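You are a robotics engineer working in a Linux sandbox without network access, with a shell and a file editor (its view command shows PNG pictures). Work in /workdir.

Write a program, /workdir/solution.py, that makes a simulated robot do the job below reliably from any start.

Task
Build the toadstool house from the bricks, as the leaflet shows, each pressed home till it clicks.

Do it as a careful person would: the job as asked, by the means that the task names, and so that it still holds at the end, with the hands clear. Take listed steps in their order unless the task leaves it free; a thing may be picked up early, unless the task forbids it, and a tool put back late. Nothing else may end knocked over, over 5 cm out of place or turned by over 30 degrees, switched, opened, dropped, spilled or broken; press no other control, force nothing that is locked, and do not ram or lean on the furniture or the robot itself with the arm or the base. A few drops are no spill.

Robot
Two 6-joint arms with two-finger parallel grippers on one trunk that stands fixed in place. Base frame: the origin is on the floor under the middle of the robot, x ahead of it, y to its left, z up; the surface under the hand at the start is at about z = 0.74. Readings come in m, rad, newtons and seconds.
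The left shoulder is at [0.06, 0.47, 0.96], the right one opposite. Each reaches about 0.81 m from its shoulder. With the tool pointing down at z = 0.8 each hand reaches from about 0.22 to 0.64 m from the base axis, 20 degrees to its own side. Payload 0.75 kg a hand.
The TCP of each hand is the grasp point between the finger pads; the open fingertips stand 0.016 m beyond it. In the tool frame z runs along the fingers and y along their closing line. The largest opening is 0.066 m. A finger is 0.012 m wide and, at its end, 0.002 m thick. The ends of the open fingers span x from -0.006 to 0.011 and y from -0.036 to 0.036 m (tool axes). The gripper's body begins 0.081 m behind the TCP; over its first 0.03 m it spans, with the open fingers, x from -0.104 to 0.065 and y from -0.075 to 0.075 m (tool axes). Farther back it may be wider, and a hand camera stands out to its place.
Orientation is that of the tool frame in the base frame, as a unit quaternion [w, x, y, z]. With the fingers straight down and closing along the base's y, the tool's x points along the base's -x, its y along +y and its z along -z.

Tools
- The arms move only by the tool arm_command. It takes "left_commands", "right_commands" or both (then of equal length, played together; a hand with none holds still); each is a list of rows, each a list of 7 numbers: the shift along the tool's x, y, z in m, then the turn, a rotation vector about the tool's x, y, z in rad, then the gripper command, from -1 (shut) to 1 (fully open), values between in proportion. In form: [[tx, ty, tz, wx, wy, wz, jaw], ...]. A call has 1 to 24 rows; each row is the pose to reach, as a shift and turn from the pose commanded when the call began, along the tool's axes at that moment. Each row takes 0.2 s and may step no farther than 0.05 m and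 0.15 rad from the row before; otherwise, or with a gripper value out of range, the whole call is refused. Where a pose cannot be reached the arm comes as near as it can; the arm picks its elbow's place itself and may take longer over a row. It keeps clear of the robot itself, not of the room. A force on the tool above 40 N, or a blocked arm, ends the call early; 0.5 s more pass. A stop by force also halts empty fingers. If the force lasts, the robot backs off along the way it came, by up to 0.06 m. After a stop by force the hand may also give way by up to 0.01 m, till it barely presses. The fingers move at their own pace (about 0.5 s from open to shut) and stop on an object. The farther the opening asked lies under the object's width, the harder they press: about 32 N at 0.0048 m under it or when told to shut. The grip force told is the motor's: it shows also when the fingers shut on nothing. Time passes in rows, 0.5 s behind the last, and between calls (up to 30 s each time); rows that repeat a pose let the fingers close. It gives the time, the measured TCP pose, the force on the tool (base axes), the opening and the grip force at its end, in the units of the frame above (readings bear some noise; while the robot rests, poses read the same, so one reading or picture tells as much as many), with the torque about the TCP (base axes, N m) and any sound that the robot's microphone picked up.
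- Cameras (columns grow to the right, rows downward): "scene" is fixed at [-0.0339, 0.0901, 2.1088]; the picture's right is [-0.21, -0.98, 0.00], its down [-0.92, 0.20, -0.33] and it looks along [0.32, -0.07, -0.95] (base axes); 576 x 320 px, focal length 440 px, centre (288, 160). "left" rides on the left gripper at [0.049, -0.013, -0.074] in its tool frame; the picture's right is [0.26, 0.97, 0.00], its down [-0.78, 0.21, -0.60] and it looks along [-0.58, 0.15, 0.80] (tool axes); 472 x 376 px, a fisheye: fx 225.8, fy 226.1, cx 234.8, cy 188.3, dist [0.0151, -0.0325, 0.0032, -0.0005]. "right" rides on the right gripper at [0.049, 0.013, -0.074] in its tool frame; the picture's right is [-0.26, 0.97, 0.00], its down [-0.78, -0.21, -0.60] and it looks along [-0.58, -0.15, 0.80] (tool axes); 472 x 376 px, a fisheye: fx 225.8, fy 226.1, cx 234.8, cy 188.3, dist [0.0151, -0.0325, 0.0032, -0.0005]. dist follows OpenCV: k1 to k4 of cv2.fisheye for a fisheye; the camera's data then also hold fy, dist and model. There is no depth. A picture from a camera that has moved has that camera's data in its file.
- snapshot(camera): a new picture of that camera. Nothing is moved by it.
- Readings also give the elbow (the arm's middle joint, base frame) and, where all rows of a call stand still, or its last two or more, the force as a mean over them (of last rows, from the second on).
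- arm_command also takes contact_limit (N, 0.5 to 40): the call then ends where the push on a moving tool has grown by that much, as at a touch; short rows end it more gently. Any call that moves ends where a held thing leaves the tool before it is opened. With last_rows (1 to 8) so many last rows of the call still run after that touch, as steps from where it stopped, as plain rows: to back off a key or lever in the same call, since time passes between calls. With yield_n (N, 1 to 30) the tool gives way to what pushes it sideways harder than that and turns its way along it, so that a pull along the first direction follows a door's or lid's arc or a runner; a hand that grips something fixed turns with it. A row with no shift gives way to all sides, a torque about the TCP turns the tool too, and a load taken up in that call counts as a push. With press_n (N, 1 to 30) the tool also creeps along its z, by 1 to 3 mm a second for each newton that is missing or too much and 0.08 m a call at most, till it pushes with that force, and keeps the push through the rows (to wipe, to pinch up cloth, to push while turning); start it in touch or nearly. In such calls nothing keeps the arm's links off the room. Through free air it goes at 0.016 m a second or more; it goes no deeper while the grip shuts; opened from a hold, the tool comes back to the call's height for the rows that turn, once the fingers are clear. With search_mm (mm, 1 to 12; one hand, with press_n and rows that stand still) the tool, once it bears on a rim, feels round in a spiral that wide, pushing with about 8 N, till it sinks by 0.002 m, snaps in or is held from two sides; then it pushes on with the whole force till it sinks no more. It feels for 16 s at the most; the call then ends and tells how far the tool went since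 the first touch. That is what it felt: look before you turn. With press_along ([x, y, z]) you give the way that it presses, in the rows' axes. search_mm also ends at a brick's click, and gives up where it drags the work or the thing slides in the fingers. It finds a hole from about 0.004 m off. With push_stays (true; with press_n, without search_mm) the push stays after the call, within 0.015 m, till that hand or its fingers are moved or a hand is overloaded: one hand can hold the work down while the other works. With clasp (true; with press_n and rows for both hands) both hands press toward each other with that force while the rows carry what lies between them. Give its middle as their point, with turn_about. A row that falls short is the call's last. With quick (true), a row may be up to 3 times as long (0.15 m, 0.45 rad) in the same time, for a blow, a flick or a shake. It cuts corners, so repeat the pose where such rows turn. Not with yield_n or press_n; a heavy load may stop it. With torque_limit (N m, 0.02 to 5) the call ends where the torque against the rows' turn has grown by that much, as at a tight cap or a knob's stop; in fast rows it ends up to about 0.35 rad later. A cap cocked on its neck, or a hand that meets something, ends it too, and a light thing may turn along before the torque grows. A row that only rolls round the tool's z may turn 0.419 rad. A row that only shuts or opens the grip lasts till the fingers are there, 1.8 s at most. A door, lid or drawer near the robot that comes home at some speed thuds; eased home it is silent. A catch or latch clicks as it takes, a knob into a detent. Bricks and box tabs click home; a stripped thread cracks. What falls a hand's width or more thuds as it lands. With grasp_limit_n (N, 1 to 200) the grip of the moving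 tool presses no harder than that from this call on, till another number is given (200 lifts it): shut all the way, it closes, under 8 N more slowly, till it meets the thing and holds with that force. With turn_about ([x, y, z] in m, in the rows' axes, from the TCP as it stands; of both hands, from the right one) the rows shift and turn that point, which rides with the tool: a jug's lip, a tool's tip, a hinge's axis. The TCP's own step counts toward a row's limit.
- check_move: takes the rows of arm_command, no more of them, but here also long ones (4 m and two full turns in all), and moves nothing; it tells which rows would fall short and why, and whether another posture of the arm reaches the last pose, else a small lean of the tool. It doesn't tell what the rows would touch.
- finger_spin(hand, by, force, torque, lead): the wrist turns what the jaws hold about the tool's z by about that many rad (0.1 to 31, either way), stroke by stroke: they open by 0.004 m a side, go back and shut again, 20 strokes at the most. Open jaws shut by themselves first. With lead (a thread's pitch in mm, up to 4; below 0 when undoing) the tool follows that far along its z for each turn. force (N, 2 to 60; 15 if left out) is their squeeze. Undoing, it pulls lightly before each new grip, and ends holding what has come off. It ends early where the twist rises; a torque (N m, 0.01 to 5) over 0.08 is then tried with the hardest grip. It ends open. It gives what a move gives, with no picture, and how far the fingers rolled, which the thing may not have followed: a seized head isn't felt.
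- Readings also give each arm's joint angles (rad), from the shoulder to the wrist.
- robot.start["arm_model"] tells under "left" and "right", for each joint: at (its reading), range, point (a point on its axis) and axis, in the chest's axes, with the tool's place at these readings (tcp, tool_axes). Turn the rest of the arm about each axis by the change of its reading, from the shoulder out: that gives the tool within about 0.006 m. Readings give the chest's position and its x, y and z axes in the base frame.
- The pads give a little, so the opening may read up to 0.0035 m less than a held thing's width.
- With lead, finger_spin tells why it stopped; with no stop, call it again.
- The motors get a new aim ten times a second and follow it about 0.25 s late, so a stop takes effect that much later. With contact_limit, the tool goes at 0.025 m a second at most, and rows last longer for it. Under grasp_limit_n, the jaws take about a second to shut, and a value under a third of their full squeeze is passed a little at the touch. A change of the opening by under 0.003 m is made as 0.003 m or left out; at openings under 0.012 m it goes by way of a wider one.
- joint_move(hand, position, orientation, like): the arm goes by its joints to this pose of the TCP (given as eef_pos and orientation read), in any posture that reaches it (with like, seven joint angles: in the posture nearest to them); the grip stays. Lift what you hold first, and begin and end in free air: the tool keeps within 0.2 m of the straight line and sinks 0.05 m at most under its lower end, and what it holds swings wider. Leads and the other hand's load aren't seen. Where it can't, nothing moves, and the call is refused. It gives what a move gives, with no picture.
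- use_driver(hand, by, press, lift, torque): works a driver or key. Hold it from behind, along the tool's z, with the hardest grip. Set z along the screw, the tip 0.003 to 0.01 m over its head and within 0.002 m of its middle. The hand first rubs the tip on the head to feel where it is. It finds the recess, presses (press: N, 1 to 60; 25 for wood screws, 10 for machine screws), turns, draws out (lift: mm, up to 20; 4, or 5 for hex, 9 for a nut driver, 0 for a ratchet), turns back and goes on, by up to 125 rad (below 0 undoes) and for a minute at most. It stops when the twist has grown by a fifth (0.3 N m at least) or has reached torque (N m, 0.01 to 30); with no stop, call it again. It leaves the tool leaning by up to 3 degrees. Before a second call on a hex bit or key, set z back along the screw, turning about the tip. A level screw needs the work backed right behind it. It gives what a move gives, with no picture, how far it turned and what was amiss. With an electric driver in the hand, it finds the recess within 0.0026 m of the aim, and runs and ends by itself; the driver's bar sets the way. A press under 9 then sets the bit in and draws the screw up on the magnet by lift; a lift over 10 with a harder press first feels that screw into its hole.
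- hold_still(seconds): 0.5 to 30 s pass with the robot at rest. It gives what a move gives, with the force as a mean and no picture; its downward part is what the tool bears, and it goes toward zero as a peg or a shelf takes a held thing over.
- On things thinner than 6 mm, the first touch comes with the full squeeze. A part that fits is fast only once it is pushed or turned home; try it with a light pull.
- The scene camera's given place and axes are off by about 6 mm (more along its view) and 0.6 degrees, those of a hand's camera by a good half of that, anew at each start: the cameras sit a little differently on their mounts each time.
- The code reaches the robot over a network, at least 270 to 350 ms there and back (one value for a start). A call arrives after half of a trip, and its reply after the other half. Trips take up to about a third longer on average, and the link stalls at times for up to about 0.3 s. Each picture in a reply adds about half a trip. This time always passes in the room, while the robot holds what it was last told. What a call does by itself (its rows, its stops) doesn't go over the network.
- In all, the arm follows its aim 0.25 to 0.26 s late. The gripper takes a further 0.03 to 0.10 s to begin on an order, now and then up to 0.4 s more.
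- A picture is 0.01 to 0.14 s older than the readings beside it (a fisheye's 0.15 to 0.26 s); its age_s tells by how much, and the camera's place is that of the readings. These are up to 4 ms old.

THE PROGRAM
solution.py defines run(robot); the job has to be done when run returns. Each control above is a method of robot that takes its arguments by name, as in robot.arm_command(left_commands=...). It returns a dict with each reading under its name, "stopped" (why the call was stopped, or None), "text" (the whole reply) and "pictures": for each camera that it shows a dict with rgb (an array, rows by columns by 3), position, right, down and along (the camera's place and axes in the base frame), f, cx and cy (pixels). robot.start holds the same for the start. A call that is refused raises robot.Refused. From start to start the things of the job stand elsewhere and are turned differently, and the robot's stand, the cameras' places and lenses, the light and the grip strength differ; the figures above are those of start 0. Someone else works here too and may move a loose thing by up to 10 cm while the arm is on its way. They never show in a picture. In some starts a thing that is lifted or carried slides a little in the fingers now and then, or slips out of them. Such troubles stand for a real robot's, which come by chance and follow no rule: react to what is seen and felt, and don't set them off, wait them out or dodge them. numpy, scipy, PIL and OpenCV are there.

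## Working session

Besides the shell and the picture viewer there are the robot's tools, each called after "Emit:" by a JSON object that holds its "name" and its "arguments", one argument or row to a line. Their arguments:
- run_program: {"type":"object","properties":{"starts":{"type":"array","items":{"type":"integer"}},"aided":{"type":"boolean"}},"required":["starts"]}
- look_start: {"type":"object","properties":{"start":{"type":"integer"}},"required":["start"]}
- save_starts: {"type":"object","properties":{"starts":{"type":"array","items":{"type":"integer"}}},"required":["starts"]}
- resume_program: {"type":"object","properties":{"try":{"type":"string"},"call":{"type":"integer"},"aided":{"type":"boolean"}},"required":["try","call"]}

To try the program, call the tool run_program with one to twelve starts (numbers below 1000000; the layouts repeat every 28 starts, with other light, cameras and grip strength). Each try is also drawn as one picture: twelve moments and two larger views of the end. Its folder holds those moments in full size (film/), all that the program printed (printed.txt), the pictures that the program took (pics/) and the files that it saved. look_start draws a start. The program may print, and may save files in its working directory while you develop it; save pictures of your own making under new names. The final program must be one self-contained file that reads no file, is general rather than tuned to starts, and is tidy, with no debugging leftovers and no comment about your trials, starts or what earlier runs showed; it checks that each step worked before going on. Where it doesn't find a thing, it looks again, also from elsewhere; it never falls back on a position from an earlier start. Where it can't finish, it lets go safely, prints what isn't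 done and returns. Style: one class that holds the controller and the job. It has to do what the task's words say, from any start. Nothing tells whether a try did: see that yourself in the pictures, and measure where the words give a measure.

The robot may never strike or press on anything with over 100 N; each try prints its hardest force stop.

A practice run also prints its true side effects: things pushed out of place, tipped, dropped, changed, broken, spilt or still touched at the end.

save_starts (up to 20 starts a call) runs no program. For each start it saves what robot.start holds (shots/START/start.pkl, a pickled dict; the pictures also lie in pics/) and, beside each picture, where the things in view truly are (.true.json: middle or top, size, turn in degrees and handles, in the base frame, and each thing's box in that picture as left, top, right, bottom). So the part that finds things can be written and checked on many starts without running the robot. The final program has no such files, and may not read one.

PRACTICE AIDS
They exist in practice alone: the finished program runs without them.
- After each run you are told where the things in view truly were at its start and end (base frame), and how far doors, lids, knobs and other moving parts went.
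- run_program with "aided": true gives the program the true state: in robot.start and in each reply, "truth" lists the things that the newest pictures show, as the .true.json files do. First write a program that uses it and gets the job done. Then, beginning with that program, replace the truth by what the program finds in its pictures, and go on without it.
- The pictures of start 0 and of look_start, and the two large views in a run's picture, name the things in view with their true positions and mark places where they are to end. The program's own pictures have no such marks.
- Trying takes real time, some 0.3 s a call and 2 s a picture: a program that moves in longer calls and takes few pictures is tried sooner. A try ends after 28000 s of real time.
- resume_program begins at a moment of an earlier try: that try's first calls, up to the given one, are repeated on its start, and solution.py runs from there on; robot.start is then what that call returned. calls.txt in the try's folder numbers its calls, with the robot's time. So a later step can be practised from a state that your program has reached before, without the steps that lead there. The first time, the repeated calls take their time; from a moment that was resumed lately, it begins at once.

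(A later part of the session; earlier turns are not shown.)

```bash
cd /workdir && cat src/k_*
```

```text
class Builder:
    """The controller of both arms, what it knows of the table, and the job."""

    def __init__(self, robot):
        self.robot, self.reading = robot, robot.start
        self.state, self.doubt = np.zeros(2 * len(ARM_DOUBT)), np.diag(np.tile(ARM_DOUBT, 2) ** 2)
        self.arms = {hand: Record(aim=None, opening=WIDE, seen_at=self.joints(hand), mount=None, load=None, anchored=False,
                                  slots=np.arange(len(ARM_DOUBT)) + index * len(ARM_DOUBT))
                     for index, hand in enumerate(SIDE)}
        self.things, self.leaflet = [], None
        self.house = self.new_thing([BASE], np.eye(4))
        self.ground = np.full(CELLS.shape[:2], TABLE, np.float32)
        self.hand, self.site, self.spread, self.unfound = None, None, [], 0
        self.done, self.clicks, self.clicks_due = 0, 0, 1

    # ------------------------------------------------------------ moving

    def command(self, control, **arguments):
        try:
            self.reading = control(**arguments)
        except self.robot.Refused as refusal:
            raise RuntimeError(f"a move was refused: {refusal}") from refusal
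        self.listen(self.reading)

    def listen(self, reply):
        """Counts the bricks that click home, less those that pop loose."""
        heard = str(reply.get("heard"))
        self.clicks += heard.count("click") - heard.count("pop")

    def joints(self, hand):
        side = -SIDE[hand]
        q = np.delete(self.reading[hand + "_joint angles"], 2) * (side, 1, 1, side, 1, side)
        tool, rates = chain(hand, q)
        weights = np.array([5, 5, 5, 0.5, 0.5, 0.5])
        rates, rest = rates * weights[:, None], gap(reading_pose(self.reading, hand), tool) * weights
        return q + np.linalg.solve(rates.T @ rates + np.eye(6), rates.T @ rest)

    def tool(self, hand):
        return true_tool(hand, self.joints(hand), self.state[self.arms[hand].slots])

    def as_read(self, hand, target):
        """What the tool's pose reads when it truly is at the target."""
        errors, plain = self.state[self.arms[hand].slots], target
        for _ in range(3):
            q = joints_for(hand, plain)
            plain = nudged(target, gap(chain(hand, q)[0], true_tool(hand, q, errors)))
        return plain

    def anchor(self, hand):
        """Gives the arm an aim that is known exactly, where it stands."""
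        q, side = easy_aim(hand, self.joints(hand)), -SIDE[hand]
        tool = chain(hand, q)[0]
        self.command(self.robot.joint_move, hand=hand, position=tool[:3, 3].tolist(),
                     orientation=np.roll(Rotation.from_matrix(tool[:3, :3]).as_quat(), 1).tolist(),
                     like=np.insert(q * (side, 1, 1, side, 1, side), 2, 0).tolist())
        self.arms[hand].aim, self.arms[hand].anchored = q, not self.reading["stopped"]

    def send(self, hand, aims, opening=None):
        """Plays joint aims as rows."""
        arm = self.arms[hand]
        arm.opening = arm.opening if opening is None else opening
        aims, frames = list(aims), [chain(hand, arm.aim)[0]]
        while aims:
            frames, rows = frames[-1:], []
            while aims and len(rows) < 24:
                frame = chain(hand, aims[0])[0]
                step = gap(frame, frames[-1])
                if norm(step[:3]) > 0.049 or norm(step[3:]) > 0.148:
                    aims.insert(0, (aims[0] + arm.aim) / 2)
                    continue
                arm.aim, row = aims.pop(0), inverse(frames[0]) @ frame
                frames.append(frame)
                rows.append([*row[:3, 3].tolist(), *turn_of(row).tolist(), 2 * float(arm.opening) / WIDE - 1])
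            self.command(self.robot.arm_command, **{hand + "_commands": rows})
            stop = self.reading["stopped"]
            if stop:
                arm.aim, arm.anchored = self.joints(hand), False
                self.anchor(hand)
                raise RuntimeError(f"the {hand} arm was stopped: {stop}")
            if "out of reach" in self.reading["text"] or self.adrift(hand):
                dbg('CLIPPED', self.reading["text"][:400])
                self.anchor(hand)
                frames = [chain(hand, arm.aim)[0]]

    def adrift(self, hand):
        """Whether the tool rests far from its aim though nothing holds it back: then the robot has another aim."""
        away = gap(chain(hand, self.arms[hand].aim)[0], chain(hand, easy_aim(hand, self.joints(hand)))[0])
        return norm(away[:3]) > 0.025 + 0.001 * norm(self.reading[hand + "_wrist_force"])

    def path(self, hand, targets):
        """Joint angles that take the tool from where it is through the targets on straight lines."""
        path = [self.joints(hand)]
        for target in targets:
            goal = self.as_read(hand, target)
            start, change = path[-1], joints_for(hand, goal) - path[-1]
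            begin = chain(hand, start)[0][:3, 3]
            for t in np.linspace(0, 1, 6 + int(norm(goal[:3, 3] - begin) / 0.025 + abs(change[5]) / 0.25))[1:]:
                q = start + t * change
                for _ in range(3 * (t < 1)):
                    tool, rates = chain(hand, q)
                    rates, error = rates[:3, :3], begin + t * (goal[:3, 3] - begin) - tool[:3, 3]
                    q[:3] += np.linalg.solve(rates.T @ rates + 0.001 * np.eye(3), rates.T @ error)
                path.append(q)
        return path

    def move(self, hand, *targets, pace=0.035, opening=None, push=0.0):
        """Takes the tool through the targets, each joint's aim leading it by its friction."""
        path = self.path(hand, targets)
        frames = [chain(hand, q)[0] for q in path]
        steps = np.array([gap(b, a) for a, b in zip(frames, frames[1:])])
        rows = np.r_[0, np.cumsum(np.maximum(norm(steps[:, :3], axis=1) / pace, norm(steps[:, 3:], axis=1) / 0.12))]
        times = rows[-1] - np.r_[0, 0.1, 0.4, np.arange(1, rows[-1])]
        times = times[np.r_[True, times[1:] > 0]][::-1]
        last, aims = path[0], []
        back, forth = leads(hand, last)
        way = np.clip((self.arms[hand].aim - last - back) / (forth - back), 0.2, 0.8)
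        for q in np.transpose([np.interp(times, rows, joint) for joint in np.transpose(path)]):
            moving = np.abs(q - last) > 0.001
            way, last = np.where(moving, q > last, way), np.where(moving, q, last)
            back, forth = leads(hand, q)
            aims.append(q + back + way * (forth - back) + self.strain(hand, q, push))
        self.send(hand, aims, opening)

    def travel(self, hand, target, opening=None):
        """Moves to the target high enough above all that is known, after the other arm has made room."""
        if target is not PARKED[hand]:
            self.park("left" if hand == "right" else "right")
        arm = self.arms[hand]
        if not arm.anchored:
            self.anchor(hand)
        start, opening = self.tool(hand), None if arm.load else opening
        heights, points = self.heights(0.012), self.riders(hand, max(arm.opening, opening or 0))
        for level in np.arange(min(start[2, 3], target[2, 3]), TABLE + 0.35, 0.015):
            ends = [shift(z=max(level - end[2, 3], 0)) @ end for end in (start, target)]
            path = self.path(hand, ends)[len(self.path(hand, ends[:1])) - 1:]
            errors = self.state[arm.slots]
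            if min(clearance(heights, hand, true_tool(hand, q, errors), points) for q in path) > 0.009:
                break
        if level > start[2, 3] + 0.002:
            self.move(hand, ends[0], pace=0.025)
        self.move(hand, ends[1], target, opening=opening)

    @staticmethod
    def strain(hand, q, push):
        """How far the aims must lead the joints for the tool to push straight down with this force."""
        return -push * chain(hand, q)[1][2] / STIFFNESS

    def rest(self, hand, opening=None):
        """Takes all push off the tool and leaves the joints where they are; then sets the fingers."""
        q, strain = self.joints(hand), self.strain(hand, self.joints(hand), 1)
        if abs(strain @ (self.arms[hand].aim - easy_aim(hand, q))) > 0.02 * np.abs(strain).sum():
            self.anchor(hand)
        if opening is not None:
            self.send(hand, [easy_aim(hand, q)], opening)

    def settle(self, hand, held, goal, tolerance=0.00035):
        """Trims the wrist till the frame held, lowered by the shoulder alone, would land on the goal."""
        extra, before = np.zeros(3), np.zeros(6)
        for _ in range(11):
            q = self.joints(hand)
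            frame, rates = self.tool(hand) @ held, chain(hand, q)[1]
            rates[:3] += np.cross(rates[3:].T, frame[:3, 3] - self.tool(hand)[:3, 3]).T
            error = gap(goal, frame)
            if norm(error[:3]) > 0.02:
                raise RuntimeError("the hand doesn't come over the studs")
            lower = error[2] / rates[2, 1]
            error -= rates[:, 1] * lower
            rates -= np.outer(rates[:, 1], rates[2] / rates[2, 1])
            trims = np.linalg.solve(rates[[0, 1, 5], 3:], error[[0, 1, 5]])
            sizes = np.abs(trims) * np.r_[norm(rates[:2, 3:5], axis=0), 0.035]
            dbg('settle', np.round(error * U, 2), sizes * 1e3, (self.arms[hand].aim - q) * 1e3)
            if sizes.max() < tolerance:
                return
            (back, forth), aim = leads(hand, q), easy_aim(hand, q)
            aim[1] = q[1] + forth[1] - 0.005
            stuck = np.abs(q - before)[3:] < 0.001
            extra = np.where(stuck & (sizes > tolerance), extra + 0.002 * np.sign(trims), 0)
            trimmed = q[3:] + trims + extra + np.where(trims > 0, forth[3:], back[3:])
            aim[3:], before = np.where(sizes > tolerance, trimmed, aim[3:]), q
            self.send(hand, [aim])
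            tolerance *= 1.05

    def lower(self, hand, drop, push):
        """Lowers the tool by the shoulder alone, so that the other joints stay trimmed, and on to a light push."""
        q = self.joints(hand)
        start = easy_aim(hand, q)
        start[1] = q[1] + leads(hand, q)[1, 1]
        end = start.copy()
        end[1] += self.strain(hand, q, push)[1] - drop / chain(hand, q)[1][2, 1]
        self.send(hand, np.linspace(start, end, 4)[1:])

    def press(self, hand, start, push):
        """Pushes straight down; the joints with little friction keep the tool where it was at the joint angles start."""
        q = self.joints(hand)
        tool, rates = chain(hand, q)
        light, weights = [0, 3, 4, 5], np.array([1, 1, 0, 0.04, 0.04, 0.04])
        drift = gap(chain(hand, start)[0], tool) * weights
        q[light] += 1.5 * np.linalg.lstsq(rates[:, light] * weights[:, None], drift, rcond=None)[0]
        end = easy_aim(hand, q)
        end[1] = q[1] + leads(hand, q)[1, 1]
        end += self.strain(hand, q, push)
        self.send(hand, np.linspace(self.arms[hand].aim, end, 4)[1:])

    # ------------------------------------------------------------ seeing

    def solids(self, *skipped):
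        """The kind and frame of each part that stands on the table."""
        return [(p.kind, self.where(thing) @ p.pose) for thing in self.things
                if all(thing is not s for s in skipped) for p in thing.parts]

    def heights(self, margin, *skipped):
        """The map of heights; a house that has been lost may stand anywhere round its last place."""
        heights = height_map(self.ground, self.solids(*skipped), margin)
        if self.house.parts[1:] and not self.knows(self.house):
            top = TABLE + max(p.pose[2, 3] for p in self.house.parts) + BRICK_H + STUD_H
            heights = np.maximum(heights, top * (norm(CELLS - self.where(self.house)[:2, 3], axis=2) < 0.18))
        return heights.astype(np.float32)

    def riders(self, hand, opening):
        """The points of the hand and its load in the tool's frame."""
        load = self.arms[hand].load
        held = [apply(load.held, SHAPES[load.parts[0].kind].edges[::3, :3])] if load else []
        return np.vstack([hand_points(2 * PITCH if load else opening)] + held)

    def look_at(self, point, distance=0.16, hand=None, swing=0.0):
        """A view of a point of the table from this far beyond the fingers, by the nearer hand unless one is named."""
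        hand = hand or ("left" if point[1] > 0 else "right")
        heading = heading_to(hand, point)
        heights, points = self.heights(0.015), hand_points(WIDE)
        for back, lean in grid(distance + np.arange(0, 0.3, 0.04), np.arange(0, 0.9, 0.12)):
            tool = on_table(point, heading) @ pose(rot_y(-lean) @ rot_z(swing) @ DOWN) @ shift(z=-back)
            if joint_margin(hand, tool) > 0.1 and clearance(heights, hand, tool, points) > 0.02:
                self.travel(hand, tool, WIDE)
                break
        return self.look(hand)

    def picture(self, camera):
        reply = self.robot.snapshot(camera=camera)
        self.listen(reply)
        return reply["pictures"][camera]

    def look(self, hand):
        """A view from the hand; the arm's local error is forgotten as far as it has moved since the last."""
        arm, q = self.arms[hand], self.joints(hand)
        kept = np.exp(-norm((q - arm.seen_at) * (1, 1, 1, 1, 1, 0.3)) / 0.5)
        local, arm.seen_at = arm.slots[LOCAL], q
        self.state[local] *= kept
        self.doubt[local] *= kept
        self.doubt[:, local] *= kept
        self.doubt[local, local] += (1.02 - kept ** 2) * ARM_DOUBT[LOCAL] ** 2
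        view = make_view(self.picture(hand), self.tool(hand) @ arm.mount)
        view.hand, view.q = hand, q
        return view

    def new_thing(self, parts, frame):
        thing = Record(parts=parts, slots=len(self.state) + np.arange(3), held=None, sure=False, range=9.0, moves=0)
        self.state, self.doubt = np.pad(self.state, (0, 3)), np.pad(self.doubt, (0, 3))
        self.put(thing, frame)
        return thing

    def put(self, thing, frame, doubt=0.02):
        self.state[thing.slots] = *frame[:2, 3], yaw_of(frame)
        self.loosen(thing, doubt)

    def loosen(self, thing, doubt):
        self.doubt[thing.slots, thing.slots] += (doubt * np.array([1, 1, 20])) ** 2

    def where(self, thing):
        return on_table(self.state[thing.slots[:2]], self.state[thing.slots[2]])

    def sensitivity(self, view, thing, in_tool, state):
        """Where a frame that is seen from the tool lies, and how its gap to the thing changes with the state."""
        slots = self.arms[view.hand].slots
        seen, rates = true_tool(view.hand, view.q, state[slots]) @ in_tool, np.zeros((6, len(state)))
        rates[:, slots] = np.transpose([gap(seen, true_tool(view.hand, view.q, state[slots] + 1e-5 * d) @ in_tool) * 1e5
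                                        for d in np.eye(len(slots))])
        rates[[0, 1, 5], thing.slots] = 1
        return seen, rates

    def weigh(self, view, thing, fit):
        """The arm's errors and the things' places as this fit would correct them, and how odd the fit is."""
        in_tool = self.arms[view.hand].mount @ inverse(view.pose) @ fit.pose
        noise = 4 * np.linalg.inv(fit.information + np.eye(6)) + np.diag([1e-8] * 3 + [1e-6] * 3)
        state = self.state
        for _ in range(2):
            seen, rates = self.sensitivity(view, thing, in_tool, state)
            surprise = gap(seen, on_table(state[thing.slots[:2]], state[thing.slots[2]])) + rates @ (state - self.state)
            spread = rates @ self.doubt @ rates.T + noise
            gain = np.linalg.solve(spread, rates @ self.doubt).T
            state = self.state + gain @ surprise
        return Record(state=state, doubt=self.doubt - gain @ spread @ gain.T, surprise=surprise,
                      oddness=surprise @ np.linalg.solve(spread, surprise))

    def fuse(self, view, thing, fit):
        """Takes a fit into the map; one far from what was expected tells that the thing has been moved."""
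        result, before = self.weigh(view, thing, fit), (self.state.copy(), self.doubt.copy())
        dbg('fuse', thing.parts[0].colour, thing.parts[0].kind, result.surprise * U, 'chi %.1f match %.2f col %.2f n %d' % (result.oddness, fit.match, fit.colour, fit.count))
        if result.oddness > 25:
            self.put(thing, fit.pose)
            result = self.weigh(view, thing, fit)
        if result.oddness > 50:
            self.state, self.doubt = before
            return False
        self.state, self.doubt = result.state, (result.doubt + result.doubt.T) / 2
        view.pose = true_tool(view.hand, view.q, self.state[self.arms[view.hand].slots]) @ self.arms[view.hand].mount
        return True

    def loads(self):
        return [(arm.load.parts[0].kind, self.tool(hand) @ arm.load.held) for hand, arm in self.arms.items() if arm.load]

    def around(self, thing):
        """The solids that may hide the thing from a hand's camera."""
        place = self.where(thing)[:2, 3]
        return self.loads() + [(kind, frame) for kind, frame in self.solids(thing)
                               if norm(frame[:2, 3] - place) < 0.08 + frame[2, 3] - TABLE]

    def track(self, view, thing):
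        """Finds a known thing in the view about where it is expected."""
        guess, others = self.where(thing), self.around(thing)
        rates = self.sensitivity(view, thing, self.arms[view.hand].mount @ inverse(view.pose) @ guess, self.state)[1]
        sigma = np.sqrt(np.diag(rates @ self.doubt @ rates.T))
        guesses = search(view, thing.parts, guess, min(0.005 + 2.5 * norm(sigma[:2]), 0.035),
                         span(min(3 * sigma[5], 0.4), 0.1), others)
        fit = locate(view, thing.parts, [guess] + guesses, [0.01] * 3 + [0.06, 0.06, 0.1], others)
        if not convincing(thing.parts, fit): dbg('untracked', thing.parts[0].colour, thing.parts[0].kind, guess[:2, 3] * 1e3, 'match %.2f col %.2f n %d' % (fit.match, fit.colour, fit.count))
        return convincing(thing.parts, fit) and self.fuse(view, thing, fit)

    def examine(self, view, thing, area=None):
        """Decides anew what the thing at this place is and how it is turned."""
        colour, place, others = thing.parts[0].colour, self.where(thing)[:3, 3], self.around(thing)
        kinds = sorted({step.kind for step in STEPS if step.colour == colour})
        kinds = [kind for kind in kinds if area is None or area > 2.4 * SHAPES[kind].half.prod() or len(kinds) == 1]
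        choices = [thing.parts] if thing is self.house else [[part(kind, colour)] for kind in kinds]
        fits = [identify(view, parts, place, others) for parts in choices]
        before = self.where(thing)
        for fit in fits:
            if len(fit.parts) == 1:
                fit.pose = min(twins(fit.parts[0].kind, fit.pose), key=lambda frame: norm(gap(frame, before)))
            self.put(thing, fit.pose)
            fit.evidence -= self.weigh(view, thing, fit).oddness
        fits.sort(key=lambda fit: -fit.evidence)
        dbg('examine', colour, place[:2] * 1e3, [(f.parts[0].kind, round(f.evidence), round(f.match, 2), round(float(f.colour), 2)) for f in fits])
        if not fits or not convincing(fits[0].parts, fits[0]) or share_shown(view, fits[0].parts, fits[0].pose) < 0.6:
            return False
        thing.parts, thing.range = fits[0].parts, norm(place - view.pose[:3, 3])
        thing.sure = share_shown(view, thing.parts, fits[0].pose) > 0.85 and all(
            fits[0].evidence > fit.evidence + 15 for fit in fits[1:])
        self.put(thing, fits[0].pose)
        return self.fuse(view, thing, fits[0])

    def forget(self, thing):
        self.things = [other for other in self.things if other is not thing]

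    def unexplained(self, view, reach):
        """The patches of the view that are neither the leaflet nor a known thing."""
        covered = outline(view, apply(self.leaflet, on_sheet(grid([-1, 1], [-1, 1]) * (SHEET / 2 + 0.015))))
        for kind, frame in self.solids() + self.loads():
            covered |= outline(view, apply(frame, SHAPES[kind].corners), 2)
        return patches(view, covered, reach)

    def scan(self, view, target=None):
        """Brings the map up to date with all that the view shows from near by."""
        for thing in sorted(self.things, key=lambda t: norm(self.where(t)[:3, 3] - view.pose[:3, 3])):
            distance = norm(self.where(thing)[:3, 3] - view.pose[:3, 3])
            shown = share_shown(view, thing.parts, self.where(thing))
            points = apply(self.where(thing), SHAPES[thing.parts[0].kind].studs)
            if thing is target or (distance < NEAR and shown > 0.8 and unhidden(view, points, self.around(thing)).all()):
                doubtful = thing is not self.house and (not thing.sure or (thing is target and distance < 0.75 * thing.range))
                if not (not doubtful and self.track(view, thing)) and not self.examine(view, thing):
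                    dbg('forget', thing.parts[0].colour, thing.parts[0].kind)
                    self.forget(thing)
        tried = []
        while True:
            fresh = [p for p in self.unexplained(view, NEAR) if all(norm(p.place - place) > 0.015 for place in tried)
                     and not (p.colour == "green" and self.knows(self.house))]
            if not fresh:
                return
            patch = min(fresh, key=lambda p: (p.colour != "green", norm(p.place - view.pose[:3, 3])))
            thing = self.house if patch.colour == "green" else self.new_thing([part("2x2", patch.colour)], np.eye(4))
            tried.append(patch.place)
            self.put(thing, on_table(patch.place, 0))
            if self.examine(view, thing, patch.area):
                self.things = [thing] + [other for other in self.things if other is self.house
                                         or norm(self.state[other.slots[:2]] - self.state[thing.slots[:2]]) > 0.028]

    def knows(self, thing):
        return any(thing is other for other in self.things)
```

```bash
cd /workdir && sed -n 1,330p src/l_*
```

```text
    def bricks(self):
        return [thing for thing in self.things if thing is not self.house]

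    def steps_left(self):
        return STEPS[len(self.house.parts) - 1:]

    def missing(self):
        """The parts that are still to be built in and whose place isn't known."""
        wanted = list(self.steps_left())
        for brick in self.bricks():
            matches = [index for index, step in enumerate(wanted) if alike(step, brick.parts[0]) and brick.sure]
            wanted = [step for index, step in enumerate(wanted) if index not in matches[:1]]
        return wanted + ([] if self.knows(self.house) else [BASE])

    def scene(self):
        """The fixed camera's view with both arms parked, shifted so that it agrees with the map."""
        for hand in SIDE:
            self.park(hand)
        view = make_view(self.picture("scene"))
        coloured = [thing for thing in self.things if thing.parts[0].colour != "white"]
        if len(coloured) > 2:
            moves = grid(span(0.04, 0.002), span(0.04, 0.002), [0])
            score = sum(colour_score(view, colour_samples(view, thing.parts[:1], self.where(thing), []), self.where(thing), moves)
                        for thing in coloured)
            view.pose = shift(*-moves[score.argmax()]) @ view.pose
        leaflet = find_leaflet(view)
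        if leaflet is None and self.leaflet is None:
            raise RuntimeError("the leaflet isn't in sight")
        if leaflet is not None and len(self.house.parts) == 1:
            self.leaflet, self.ground = leaflet, ground_with(leaflet)
        return view

    def survey(self, near=None):
        """Looks for missing things: where the fixed camera shows something of their colour, then all over."""
        hints = self.unexplained(self.scene(), 9)
        raster = grid(np.arange(0.3, 0.8, 0.11), np.arange(-0.5, 0.6, 0.17), [TABLE])
        raster = [point for point in raster if lookup(self.ground, cell_of(point)) < TABLE + 0.05]
        hints += [Record(colour=None, place=point) for point in raster]
        place, looks = (0.45, 0, TABLE) if near is None else near, {}
        while self.missing():
            colours = {step.colour for step in self.missing()}
            unsure = [brick for brick in self.bricks() if not brick.sure and looks.get(brick.slots[0], 0) < 2]
            hints = [hint for hint in hints if hint.colour is None or hint.colour in colours]
            if unsure and not any(hint.colour for hint in hints):
                count = looks[unsure[0].slots[0]] = looks.get(unsure[0].slots[0], 0) + 1
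                self.scan(self.look_at(self.where(unsure[0])[:3, 3], 0.07, swing=0.8 * (count - 1)), unsure[0])
            elif hints:
                hint = min(hints, key=lambda h: norm(h.place - place) + 0.5 * (h.place[1] * place[1] < 0) + 3 * (h.colour is None)
                           - (h.colour == "green") + 2 * (min(reach_to(hand, h.place) for hand in SIDE) > 0.78 or abs(h.place[1]) > 0.56))
                place, view = hint.place, self.look_at(hint.place)
                self.scan(view)
                hints = [h for h in hints if h is not hint and not (
                    norm(h.place - view.pose[:3, 3]) < NEAR - 0.03 and share_shown(view, [STEPS[5]], on_table(h.place, 0)) > 0.95)]
            else:
                break
        self.unfound = len(self.missing())
        self.spread += [point for kind, frame in self.solids() for point in apply(frame, SHAPES[kind].corners)[:, :2]]
        dbg('MAP', [(t.parts[0].colour[0] + t.parts[0].kind, (self.where(t)[:2, 3] * 1e3).round().astype(int).tolist()) for t in self.things], 'missing', [(p.colour, p.kind) for p in self.missing()])

    def table(self):
        """The cells that surely lie on the table: those among the things that have been seen on it."""
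        cells = np.zeros(self.ground.shape, np.uint8)
        cv2.fillConvexPoly(cells, cv2.convexHull(cell_of(np.array(self.spread)).round().astype(np.int32)), 1)
        return (cells > 0) & (self.ground < TABLE + 0.001)

    # ------------------------------------------------------------ handling

    def park(self, hand):
        if norm(self.tool(hand)[:3, 3] - PARKED[hand][:3, 3]) > 0.06:
            self.travel(hand, PARKED[hand], WIDE)

    def width(self, hand):
        return self.reading[hand + "_gripper_width"]

    def holds(self, hand):
        return self.width(hand) > 0.027

    def pick(self, hand, brick, before, after):
        """Takes the brick with this grasp, unless a look from near by shows that things have changed."""
        kind, expected = brick.parts[0].kind, self.where(brick)
        self.travel(hand, expected @ before @ shift(z=-0.04), WIDE)
        self.scan(self.look(hand), brick)
        change, tool = gap(self.where(brick), expected), self.where(brick) @ before
        if not self.knows(brick) or brick.parts[0].kind != kind or norm(change[:2]) > 0.015 or abs(change[5]) > 0.3:
            return False
        opening = opening_for(hand, tool, self.heights(0.003, brick), not np.allclose(before, after))
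        if not opening:
            return False
        self.move(hand, tool @ shift(z=-0.025), opening=opening)
        self.move(hand, tool, pace=0.012)
        for _ in range(2):
            error = gap(self.tool(hand), tool)
            dbg('pick', kind, opening, error * U)
            if norm(error[:2]) > 0.003 or abs(error[2]) > 0.25 * apply(before, TIP)[2] + 0.0005:
                self.move(hand, tool, pace=0.012)
        self.loosen(brick, 0.01)
        if norm(gap(self.tool(hand), tool)[:3]) > 0.007:
            raise RuntimeError("the fingers don't get round the brick")
        self.grip(hand, brick, self.where(brick), after)
        dbg('gripped', self.width(hand) * 1e3)
        if self.width(hand) > 2 * PITCH + 0.0015:
            brick.held = inverse(self.tool(hand)) @ self.where(brick)
        self.move(hand, shift(z=0.03) @ self.tool(hand), pace=0.015)
        return True

    def grip(self, hand, brick, frame, grasp):
        """Shuts the fingers on the brick that stands at the frame; their pads centre it and square it up."""
        found = inverse(self.tool(hand)) @ frame
        tilt = np.arctan2(found[0, 2], found[2, 2]) - np.arctan2(grasp[2, 0], grasp[2, 2])
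        brick.held, brick.sighted = pose(rot_y(tilt) @ grasp[:3, :3].T, found[:3, 3] * (1, 0, 1)), False
        self.send(hand, [self.arms[hand].aim], 0)
        if not self.holds(hand):
            raise RuntimeError("the fingers haven't got hold of the brick")
        self.forget(brick)
        self.arms[hand].load = brick

    def let_go(self, hand):
        """Opens just enough to rise past the studs and bricks beside this one, then wider."""
        opening = max(0.0345, self.width(hand) + 0.003)
        self.arms[hand].load = None
        self.rest(hand)
        self.rest(hand, opening)
        tool = self.tool(hand)
        for rise in (0.008, 0.012):
            if self.tool(hand)[2, 3] < tool[2, 3] + 0.004:
                self.move(hand, shift(z=rise) @ tool, pace=0.006)
        self.move(hand, shift(z=0.012) @ tool @ shift(z=-0.03), pace=0.012, opening=opening + 0.0075)

    def put_down(self, hand, spot):
        brick = self.arms[hand].load
        self.travel(hand, shift(z=0.012) @ spot @ inverse(brick.held))
        for _ in range(2):
            self.move(hand, spot @ inverse(brick.held), pace=0.008, push=1.5)
            dbg('put', gap(self.tool(hand) @ brick.held, spot) * U)
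            if gap(self.tool(hand) @ brick.held, spot)[2] < 0.011:
                break
        else:
            raise RuntimeError("the brick doesn't get down to the table")
        self.put(brick, self.tool(hand) @ brick.held, 0.003)
        self.let_go(hand)
        self.things.append(brick)
        brick.moves += 1

    def direct_grasp(self, kind, frame, step, heights):
        """A grasp with which the building hand can take a brick from here straight to its step, or None."""
        grasps = twins(kind, np.eye(4)) @ building_grasp(self.hand, self.site, step)[0]
        grasps = sorted(grasps, key=lambda grasp: np.abs(joints_for(self.hand, frame @ grasp)[[3, 5]]).sum())
        openings = [opening_for(self.hand, frame @ grasp, heights) for grasp in grasps]
        return grasps[np.argmax(openings)] if max(openings) else None

    def carries_after(self, brick, spot, heights):
        """How often a brick at this spot must yet be set down before it can be built in."""
        kind = brick.parts[0].kind
        step = next((step for step in self.steps_left() if alike(step, brick.parts[0])), None)
        if step is None or self.direct_grasp(kind, spot, step, heights) is not None:
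            return 0
        for count, hand in enumerate(sorted(SIDE, key=lambda name: name != self.hand), 1):
            if any(ways_to_take(hand, kind, spot, heights)):
                return count
        return np.inf

    def best_spot(self, hand, brick, grasp, reserved):
        """The cost and frame of the best free place where the hand can set the brick down for the building hand."""
        shape, lean = SHAPES[brick.parts[0].kind], np.hypot(*grasp[:2, 2])
        heights, later = self.heights(0.004, brick), height_map(self.ground, self.solids(brick) + reserved, 0.004)
        room = cv2.distanceTransform((later < TABLE + 0.001).astype(np.uint8), cv2.DIST_L2, 3)[::6, ::6] * CELL
        inside = cv2.erode(self.table().astype(np.uint8), np.ones((11, 11), np.uint8))[::6, ::6] > 0
        good = inside & (room > PITCH + 0.012) & (np.abs(reach_to(hand, CELLS[::6, ::6]) - 0.44 - 0.2 * lean) < 0.14)
        places, room = CELLS[::6, ::6][good], room[good] - norm(shape.half)
        costs = (10 * (np.abs(reach_to(self.hand, places) - 0.43) - 0.11).clip(0) + 15 * (0.035 - room).clip(0)
                 + 15 * (0.15 - norm(places - self.site[:2, 3], axis=1)).clip(0) + 15 * (0.3 - places[:, 0]).clip(0)
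                 + 0.5 * norm(places - self.where(brick)[:2, 3], axis=1))
        best = (np.inf, None)
        for _ in range(min(30, len(costs))):
            cost, place = costs.min(), places[costs.argmin()]
            costs[norm(places - place, axis=1) < 0.02] = np.inf
            for swing in (0, 0.5, -0.5, 1.0, -1.0, 1.5):
                spot = on_table(place, heading_to(hand, place) + swing + np.pi - yaw_of(grasp))
                if (cost + 0.1 * abs(swing) < best[0] and lookup(later, cell_of(apply(spot, shape.ring))).max() < TABLE + 0.001
                        and joint_margin(hand, spot @ grasp) > 0.05 and opening_for(hand, spot @ grasp, heights) > 0.04):
                    total = cost + 0.1 * abs(swing) + 1.2 * self.carries_after(brick, spot, later)
                    best = min(best, (total, spot), key=lambda entry: entry[0])
        return best

    def bring(self, brick, reserved=()):
        """Moves a brick toward a free place near the building hand, or else slides it; tells whether there was a way."""
        plans, heights = [], self.heights(0.004, brick)
        for hand in SIDE:
            grasps = list(ways_to_take(hand, brick.parts[0].kind, self.where(brick), heights))
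            grasps.sort(key=lambda grasp: (-grasp.risk, -abs(joints_for(hand, self.where(brick) @ grasp.before)[5])))
            for grasp in {grasp.lean: grasp for grasp in grasps}.values():
                cost, spot = self.best_spot(hand, brick, grasp.after, list(reserved))
                plans.append((cost + 0.6 * grasp.lean + grasp.risk + 0.1 * (hand != self.hand), hand, grasp, spot))
        cost, hand, grasp, spot = min(plans, key=lambda plan: plan[0], default=(np.inf,) * 4)
        dbg('BRING', brick.parts[0].colour, brick.parts[0].kind, self.where(brick)[:2, 3] * 1e3, *([hand, grasp.lean, round(grasp.risk, 2), spot[:2, 3] * 1e3, round(cost, 2)] if cost < 99 else ['drag']))
        if cost == np.inf:
            return self.drag(brick)
        if self.pick(hand, brick, grasp.before, grasp.after):
            self.put_down(hand, spot)
        return True

    def ways_to_slide(self, hand, thing, goal):
        """The opening, and the tool in the thing's frame along the way, by which the fingertips can slide it to the goal."""
        frames, heights, kind = between(self.where(thing), goal, 5), self.heights(0.004, thing), thing.parts[0].kind
        maps = [np.maximum(heights, height_map(self.ground, house_solids(frame, thing.parts[1:]), 0.004)) for frame in frames]
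        heading, back = heading_to(hand, frames[2][:3, 3]) - yaw_of(frames[2]), (inverse(goal) @ frames[0])[:2, 3]
        for pair in stud_pairs(kind, heading, 0.4 * SHAPES[kind].height * back / (norm(back) + 0.001)):
            touches = []
            for frame, heights in zip(frames, maps):
                touches.append(touch_on(hand, frame, pair, np.arange(0, 0.9, 0.0625), heights))
                if touches[-1] is None:
                    break
            else:
                yield Record(opening=pair.opening, touches=np.array(touches))

    def slide(self, hand, thing, goal, way):
        """Rests the fingertips on the thing and draws it over the table to the goal."""
        expected = self.where(thing)
        self.travel(hand, expected @ way.touches[0] @ shift(z=-0.06), WIDE)
        self.scan(self.look(hand), thing)
        change = gap(self.where(thing), expected)
        if self.knows(thing) and norm(change[:2]) < 0.012 and abs(change[5]) < 0.2:
            tools = shift(z=-0.002) @ np.array(between(self.where(thing), goal, len(way.touches))) @ way.touches
            self.move(hand, shift(z=0.017) @ tools[0], opening=way.opening)
            self.move(hand, tools[0], pace=0.008, push=5)
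            dbg('touch', way.opening, gap(self.tool(hand), tools[0]) * U, self.reading[hand + '_wrist_force'])
            self.move(hand, *tools[1:], pace=0.01, push=5)
            dbg('slid', gap(self.tool(hand), tools[-1]) * U, self.reading[hand + '_wrist_force'])
            self.put(thing, self.tool(hand) @ inverse(way.touches[-1]), 0.012)
            self.move(hand, shift(z=0.03) @ self.tool(hand), pace=0.015)
            self.scan(self.look_at(self.where(thing)[:3, 3], 0.13, hand), thing)
            dbg('after', gap(self.where(thing), goal) * U)

    def drag(self, brick):
        """Slides a brick that no hand can grip to the nearest place where one can; tells whether there was a way."""
        start, shape, heights = self.where(brick), SHAPES[brick.parts[0].kind], self.heights(0.004, brick)
        hand, plans = min(SIDE, key=lambda name: reach_to(name, start[:3, 3])), []
        body, table = shape.edges[::4, :3], self.table()
        for length, angle in grid(np.arange(0.03, 0.16, 0.02), np.arange(0, 6.2, np.pi / 8)):
            goal = shift(length * np.cos(angle), length * np.sin(angle)) @ start
            bumps = sum(lookup(heights, cell_of(apply(frame, body))).max() > TABLE + 0.001 for frame in between(start, goal, 7)[1:])
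            if lookup(table, cell_of(goal[:3, 3])):
                plans.append((bumps + 5 * length + 25 * max(reach_to(hand, goal[:3, 3]), 0.57), goal))
        for _, goal in sorted(plans, key=lambda plan: plan[0])[:12]:
            for way in self.ways_to_slide(hand, brick, goal):
                dbg('DRAG', hand, start[:2, 3] * 1e3, goal[:2, 3] * 1e3, np.arccos(-way.touches[0][2, 2] * 0.99999))
                self.slide(hand, brick, goal, way)
                return True
        return False

    def make_room(self, brick, reserved=()):
        """Moves the brick or, where there is no way to, one of those that stand round it."""
        frame = self.where(brick)
        others = sorted(self.bricks(), key=lambda other: norm(gap(self.where(other), frame)[:2]))[1:4]
        others = [other for other in others if norm(gap(self.where(other), frame)[:2]) < 0.16]
        keep_free = [*reserved, ("base", frame), *house_solids(self.site, STEPS)]
        if not self.bring(brick, reserved) and not any(self.bring(other, keep_free) for other in others):
            raise RuntimeError(f"the {brick.parts[0].colour} {brick.parts[0].kind} can't be reached")

    # ------------------------------------------------------------ the job

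    def in_the_way(self, site):
        """The bricks that the base plate would meet on its way to the site."""
        places = np.array([self.where(brick)[:3, 3] for brick in self.bricks()]).reshape(-1, 3)
        sizes = np.array([norm(SHAPES[brick.parts[0].kind].half) for brick in self.bricks()])
        gaps = [norm((np.abs(apply(inverse(frame), places)[:, :2]) - SHAPES["base"].half).clip(0), axis=1)
                for frame in between(self.where(self.house), site, 7)[1:]]
        return [brick for brick, near in zip(self.bricks(), np.min(gaps, 0) < sizes + 0.002) if near]

    def choose_site(self):
        """Chooses the building hand and the base plate's site so that the least has to be carried about."""
        table, here, steps = self.table(), self.where(self.house), self.steps_left()
        places = np.array([self.where(brick)[:2, 3] for brick in self.bricks()]).reshape(-1, 2)
        cells, options = CELLS[::10, ::10][table[::10, ::10]], []
        fronts = twins("base", here) if len(self.house.parts) == 1 else [here]
        for hand, other in (("left", "right"), ("right", "left")):
            reaches = reach_to(hand, places)
            shared = cells[(reach_to(hand, cells) < 0.56) & (reach_to(other, cells) < 0.68)]
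            sites = [on_table(cell, heading_to(hand, cell) - np.pi / 2 + swing)
                     for cell in cells[np.abs(reach_to(hand, cells) - 0.45) < 0.085] for swing in span(0.75, 0.25)]
            for site in sites + fronts:
                stays, place = any(site is front for front in fronts), site[:2, 3]
                swing = np.arccos(np.sin(heading_to(hand, place) - yaw_of(site)))
                if swing < 0.9 and (stays or lookup(table, cell_of(apply(site, SHAPES["base"].corners))).all()):
                    front = min(fronts, key=lambda frame: norm(gap(site, frame)))
                    handover = (norm(shared - place, axis=1) > 0.14).sum() > 3
                    cost = ((reaches > 0.57).sum() + (reaches > 0.68).sum() * (not handover)
                            + 0.3 * (norm(places - place, axis=1) < 0.12).sum() + 15 * max(reach_to(hand, place) - 0.49, 0)
                            + 5 * norm(place - here[:2, 3]) + 0.5 * abs(gap(site, front)[5]) + 2 * (not stays) + swing ** 2)
                    if not stays:
                        cost += 1.5 * len(self.in_the_way(site @ inverse(front) @ here))
                    options.append((cost, hand, site, front, stays))
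        for cost, hand, site, front, stays in sorted(options, key=lambda option: option[0]):
            if can_build(hand, site, steps, self.ground, 0.1 if stays else 0.19) and reach_to(hand, here[:3, 3]) < 0.72:
                self.hand, self.site = hand, site
                if front is not fronts[0]:
                    self.state[self.house.slots[2]] += np.pi
                dbg('SITE', hand, show(here), show(site), round(cost, 1), stays)
                return stays
        raise RuntimeError("there is no place to build")

    def site_house(self):
        """Slides the base plate to where one hand can do all the steps, with the bricks cleared from its way."""
        for attempt in range(8):
            if self.choose_site():
                return
            reserved = [("base", frame) for frame in between(self.where(self.house), self.site, 8)]
            for brick in self.in_the_way(self.site):
                if self.knows(brick):
                    self.make_room(brick, reserved + house_solids(self.site, STEPS))
            ways = list(islice(self.ways_to_slide(self.hand, self.house, self.site), 1 + 2 * attempt))
            if ways and self.knows(self.house) and not self.in_the_way(self.site):
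                self.slide(self.hand, self.house, self.site, ways[-1])
            self.find(BASE)
            if can_build(self.hand, self.where(self.house), self.steps_left(), self.ground, 0.08):
                return
        raise RuntimeError("the base plate can't be brought within reach")

    def sight(self, hand, brick):
        """Sees how the brick sits in the fingers, and tells whether the house stands on the table where it was."""
        view, tool = self.look(hand), self.tool(hand)
        loose, guess = np.array([0.003, 0.001, 0.003, 0.02, 0.1, 0.02]), tool @ brick.held
        shares = (0.015, (1, 1, 1, 0.1, 0.015, 0.5), 1)
        start = guess if brick.sighted else locate(view, brick.parts, [guess], loose * shares[1], masked=False).pose
        steady, shifted, tilted = (locate(view, brick.parts, [start], loose * share, masked=False) for share in shares)
        if max(shifted.match, tilted.match) < 0.55:
            guesses = [tool @ shift(x, 0, z) @ pose(rot_y(tilt)) @ brick.held
                       for x, z, tilt in grid(span(0.008, 0.004), span(0.008, 0.004), span(0.2, 0.2))]
            tilted = locate(view, brick.parts, guesses, loose, masked=False)
```

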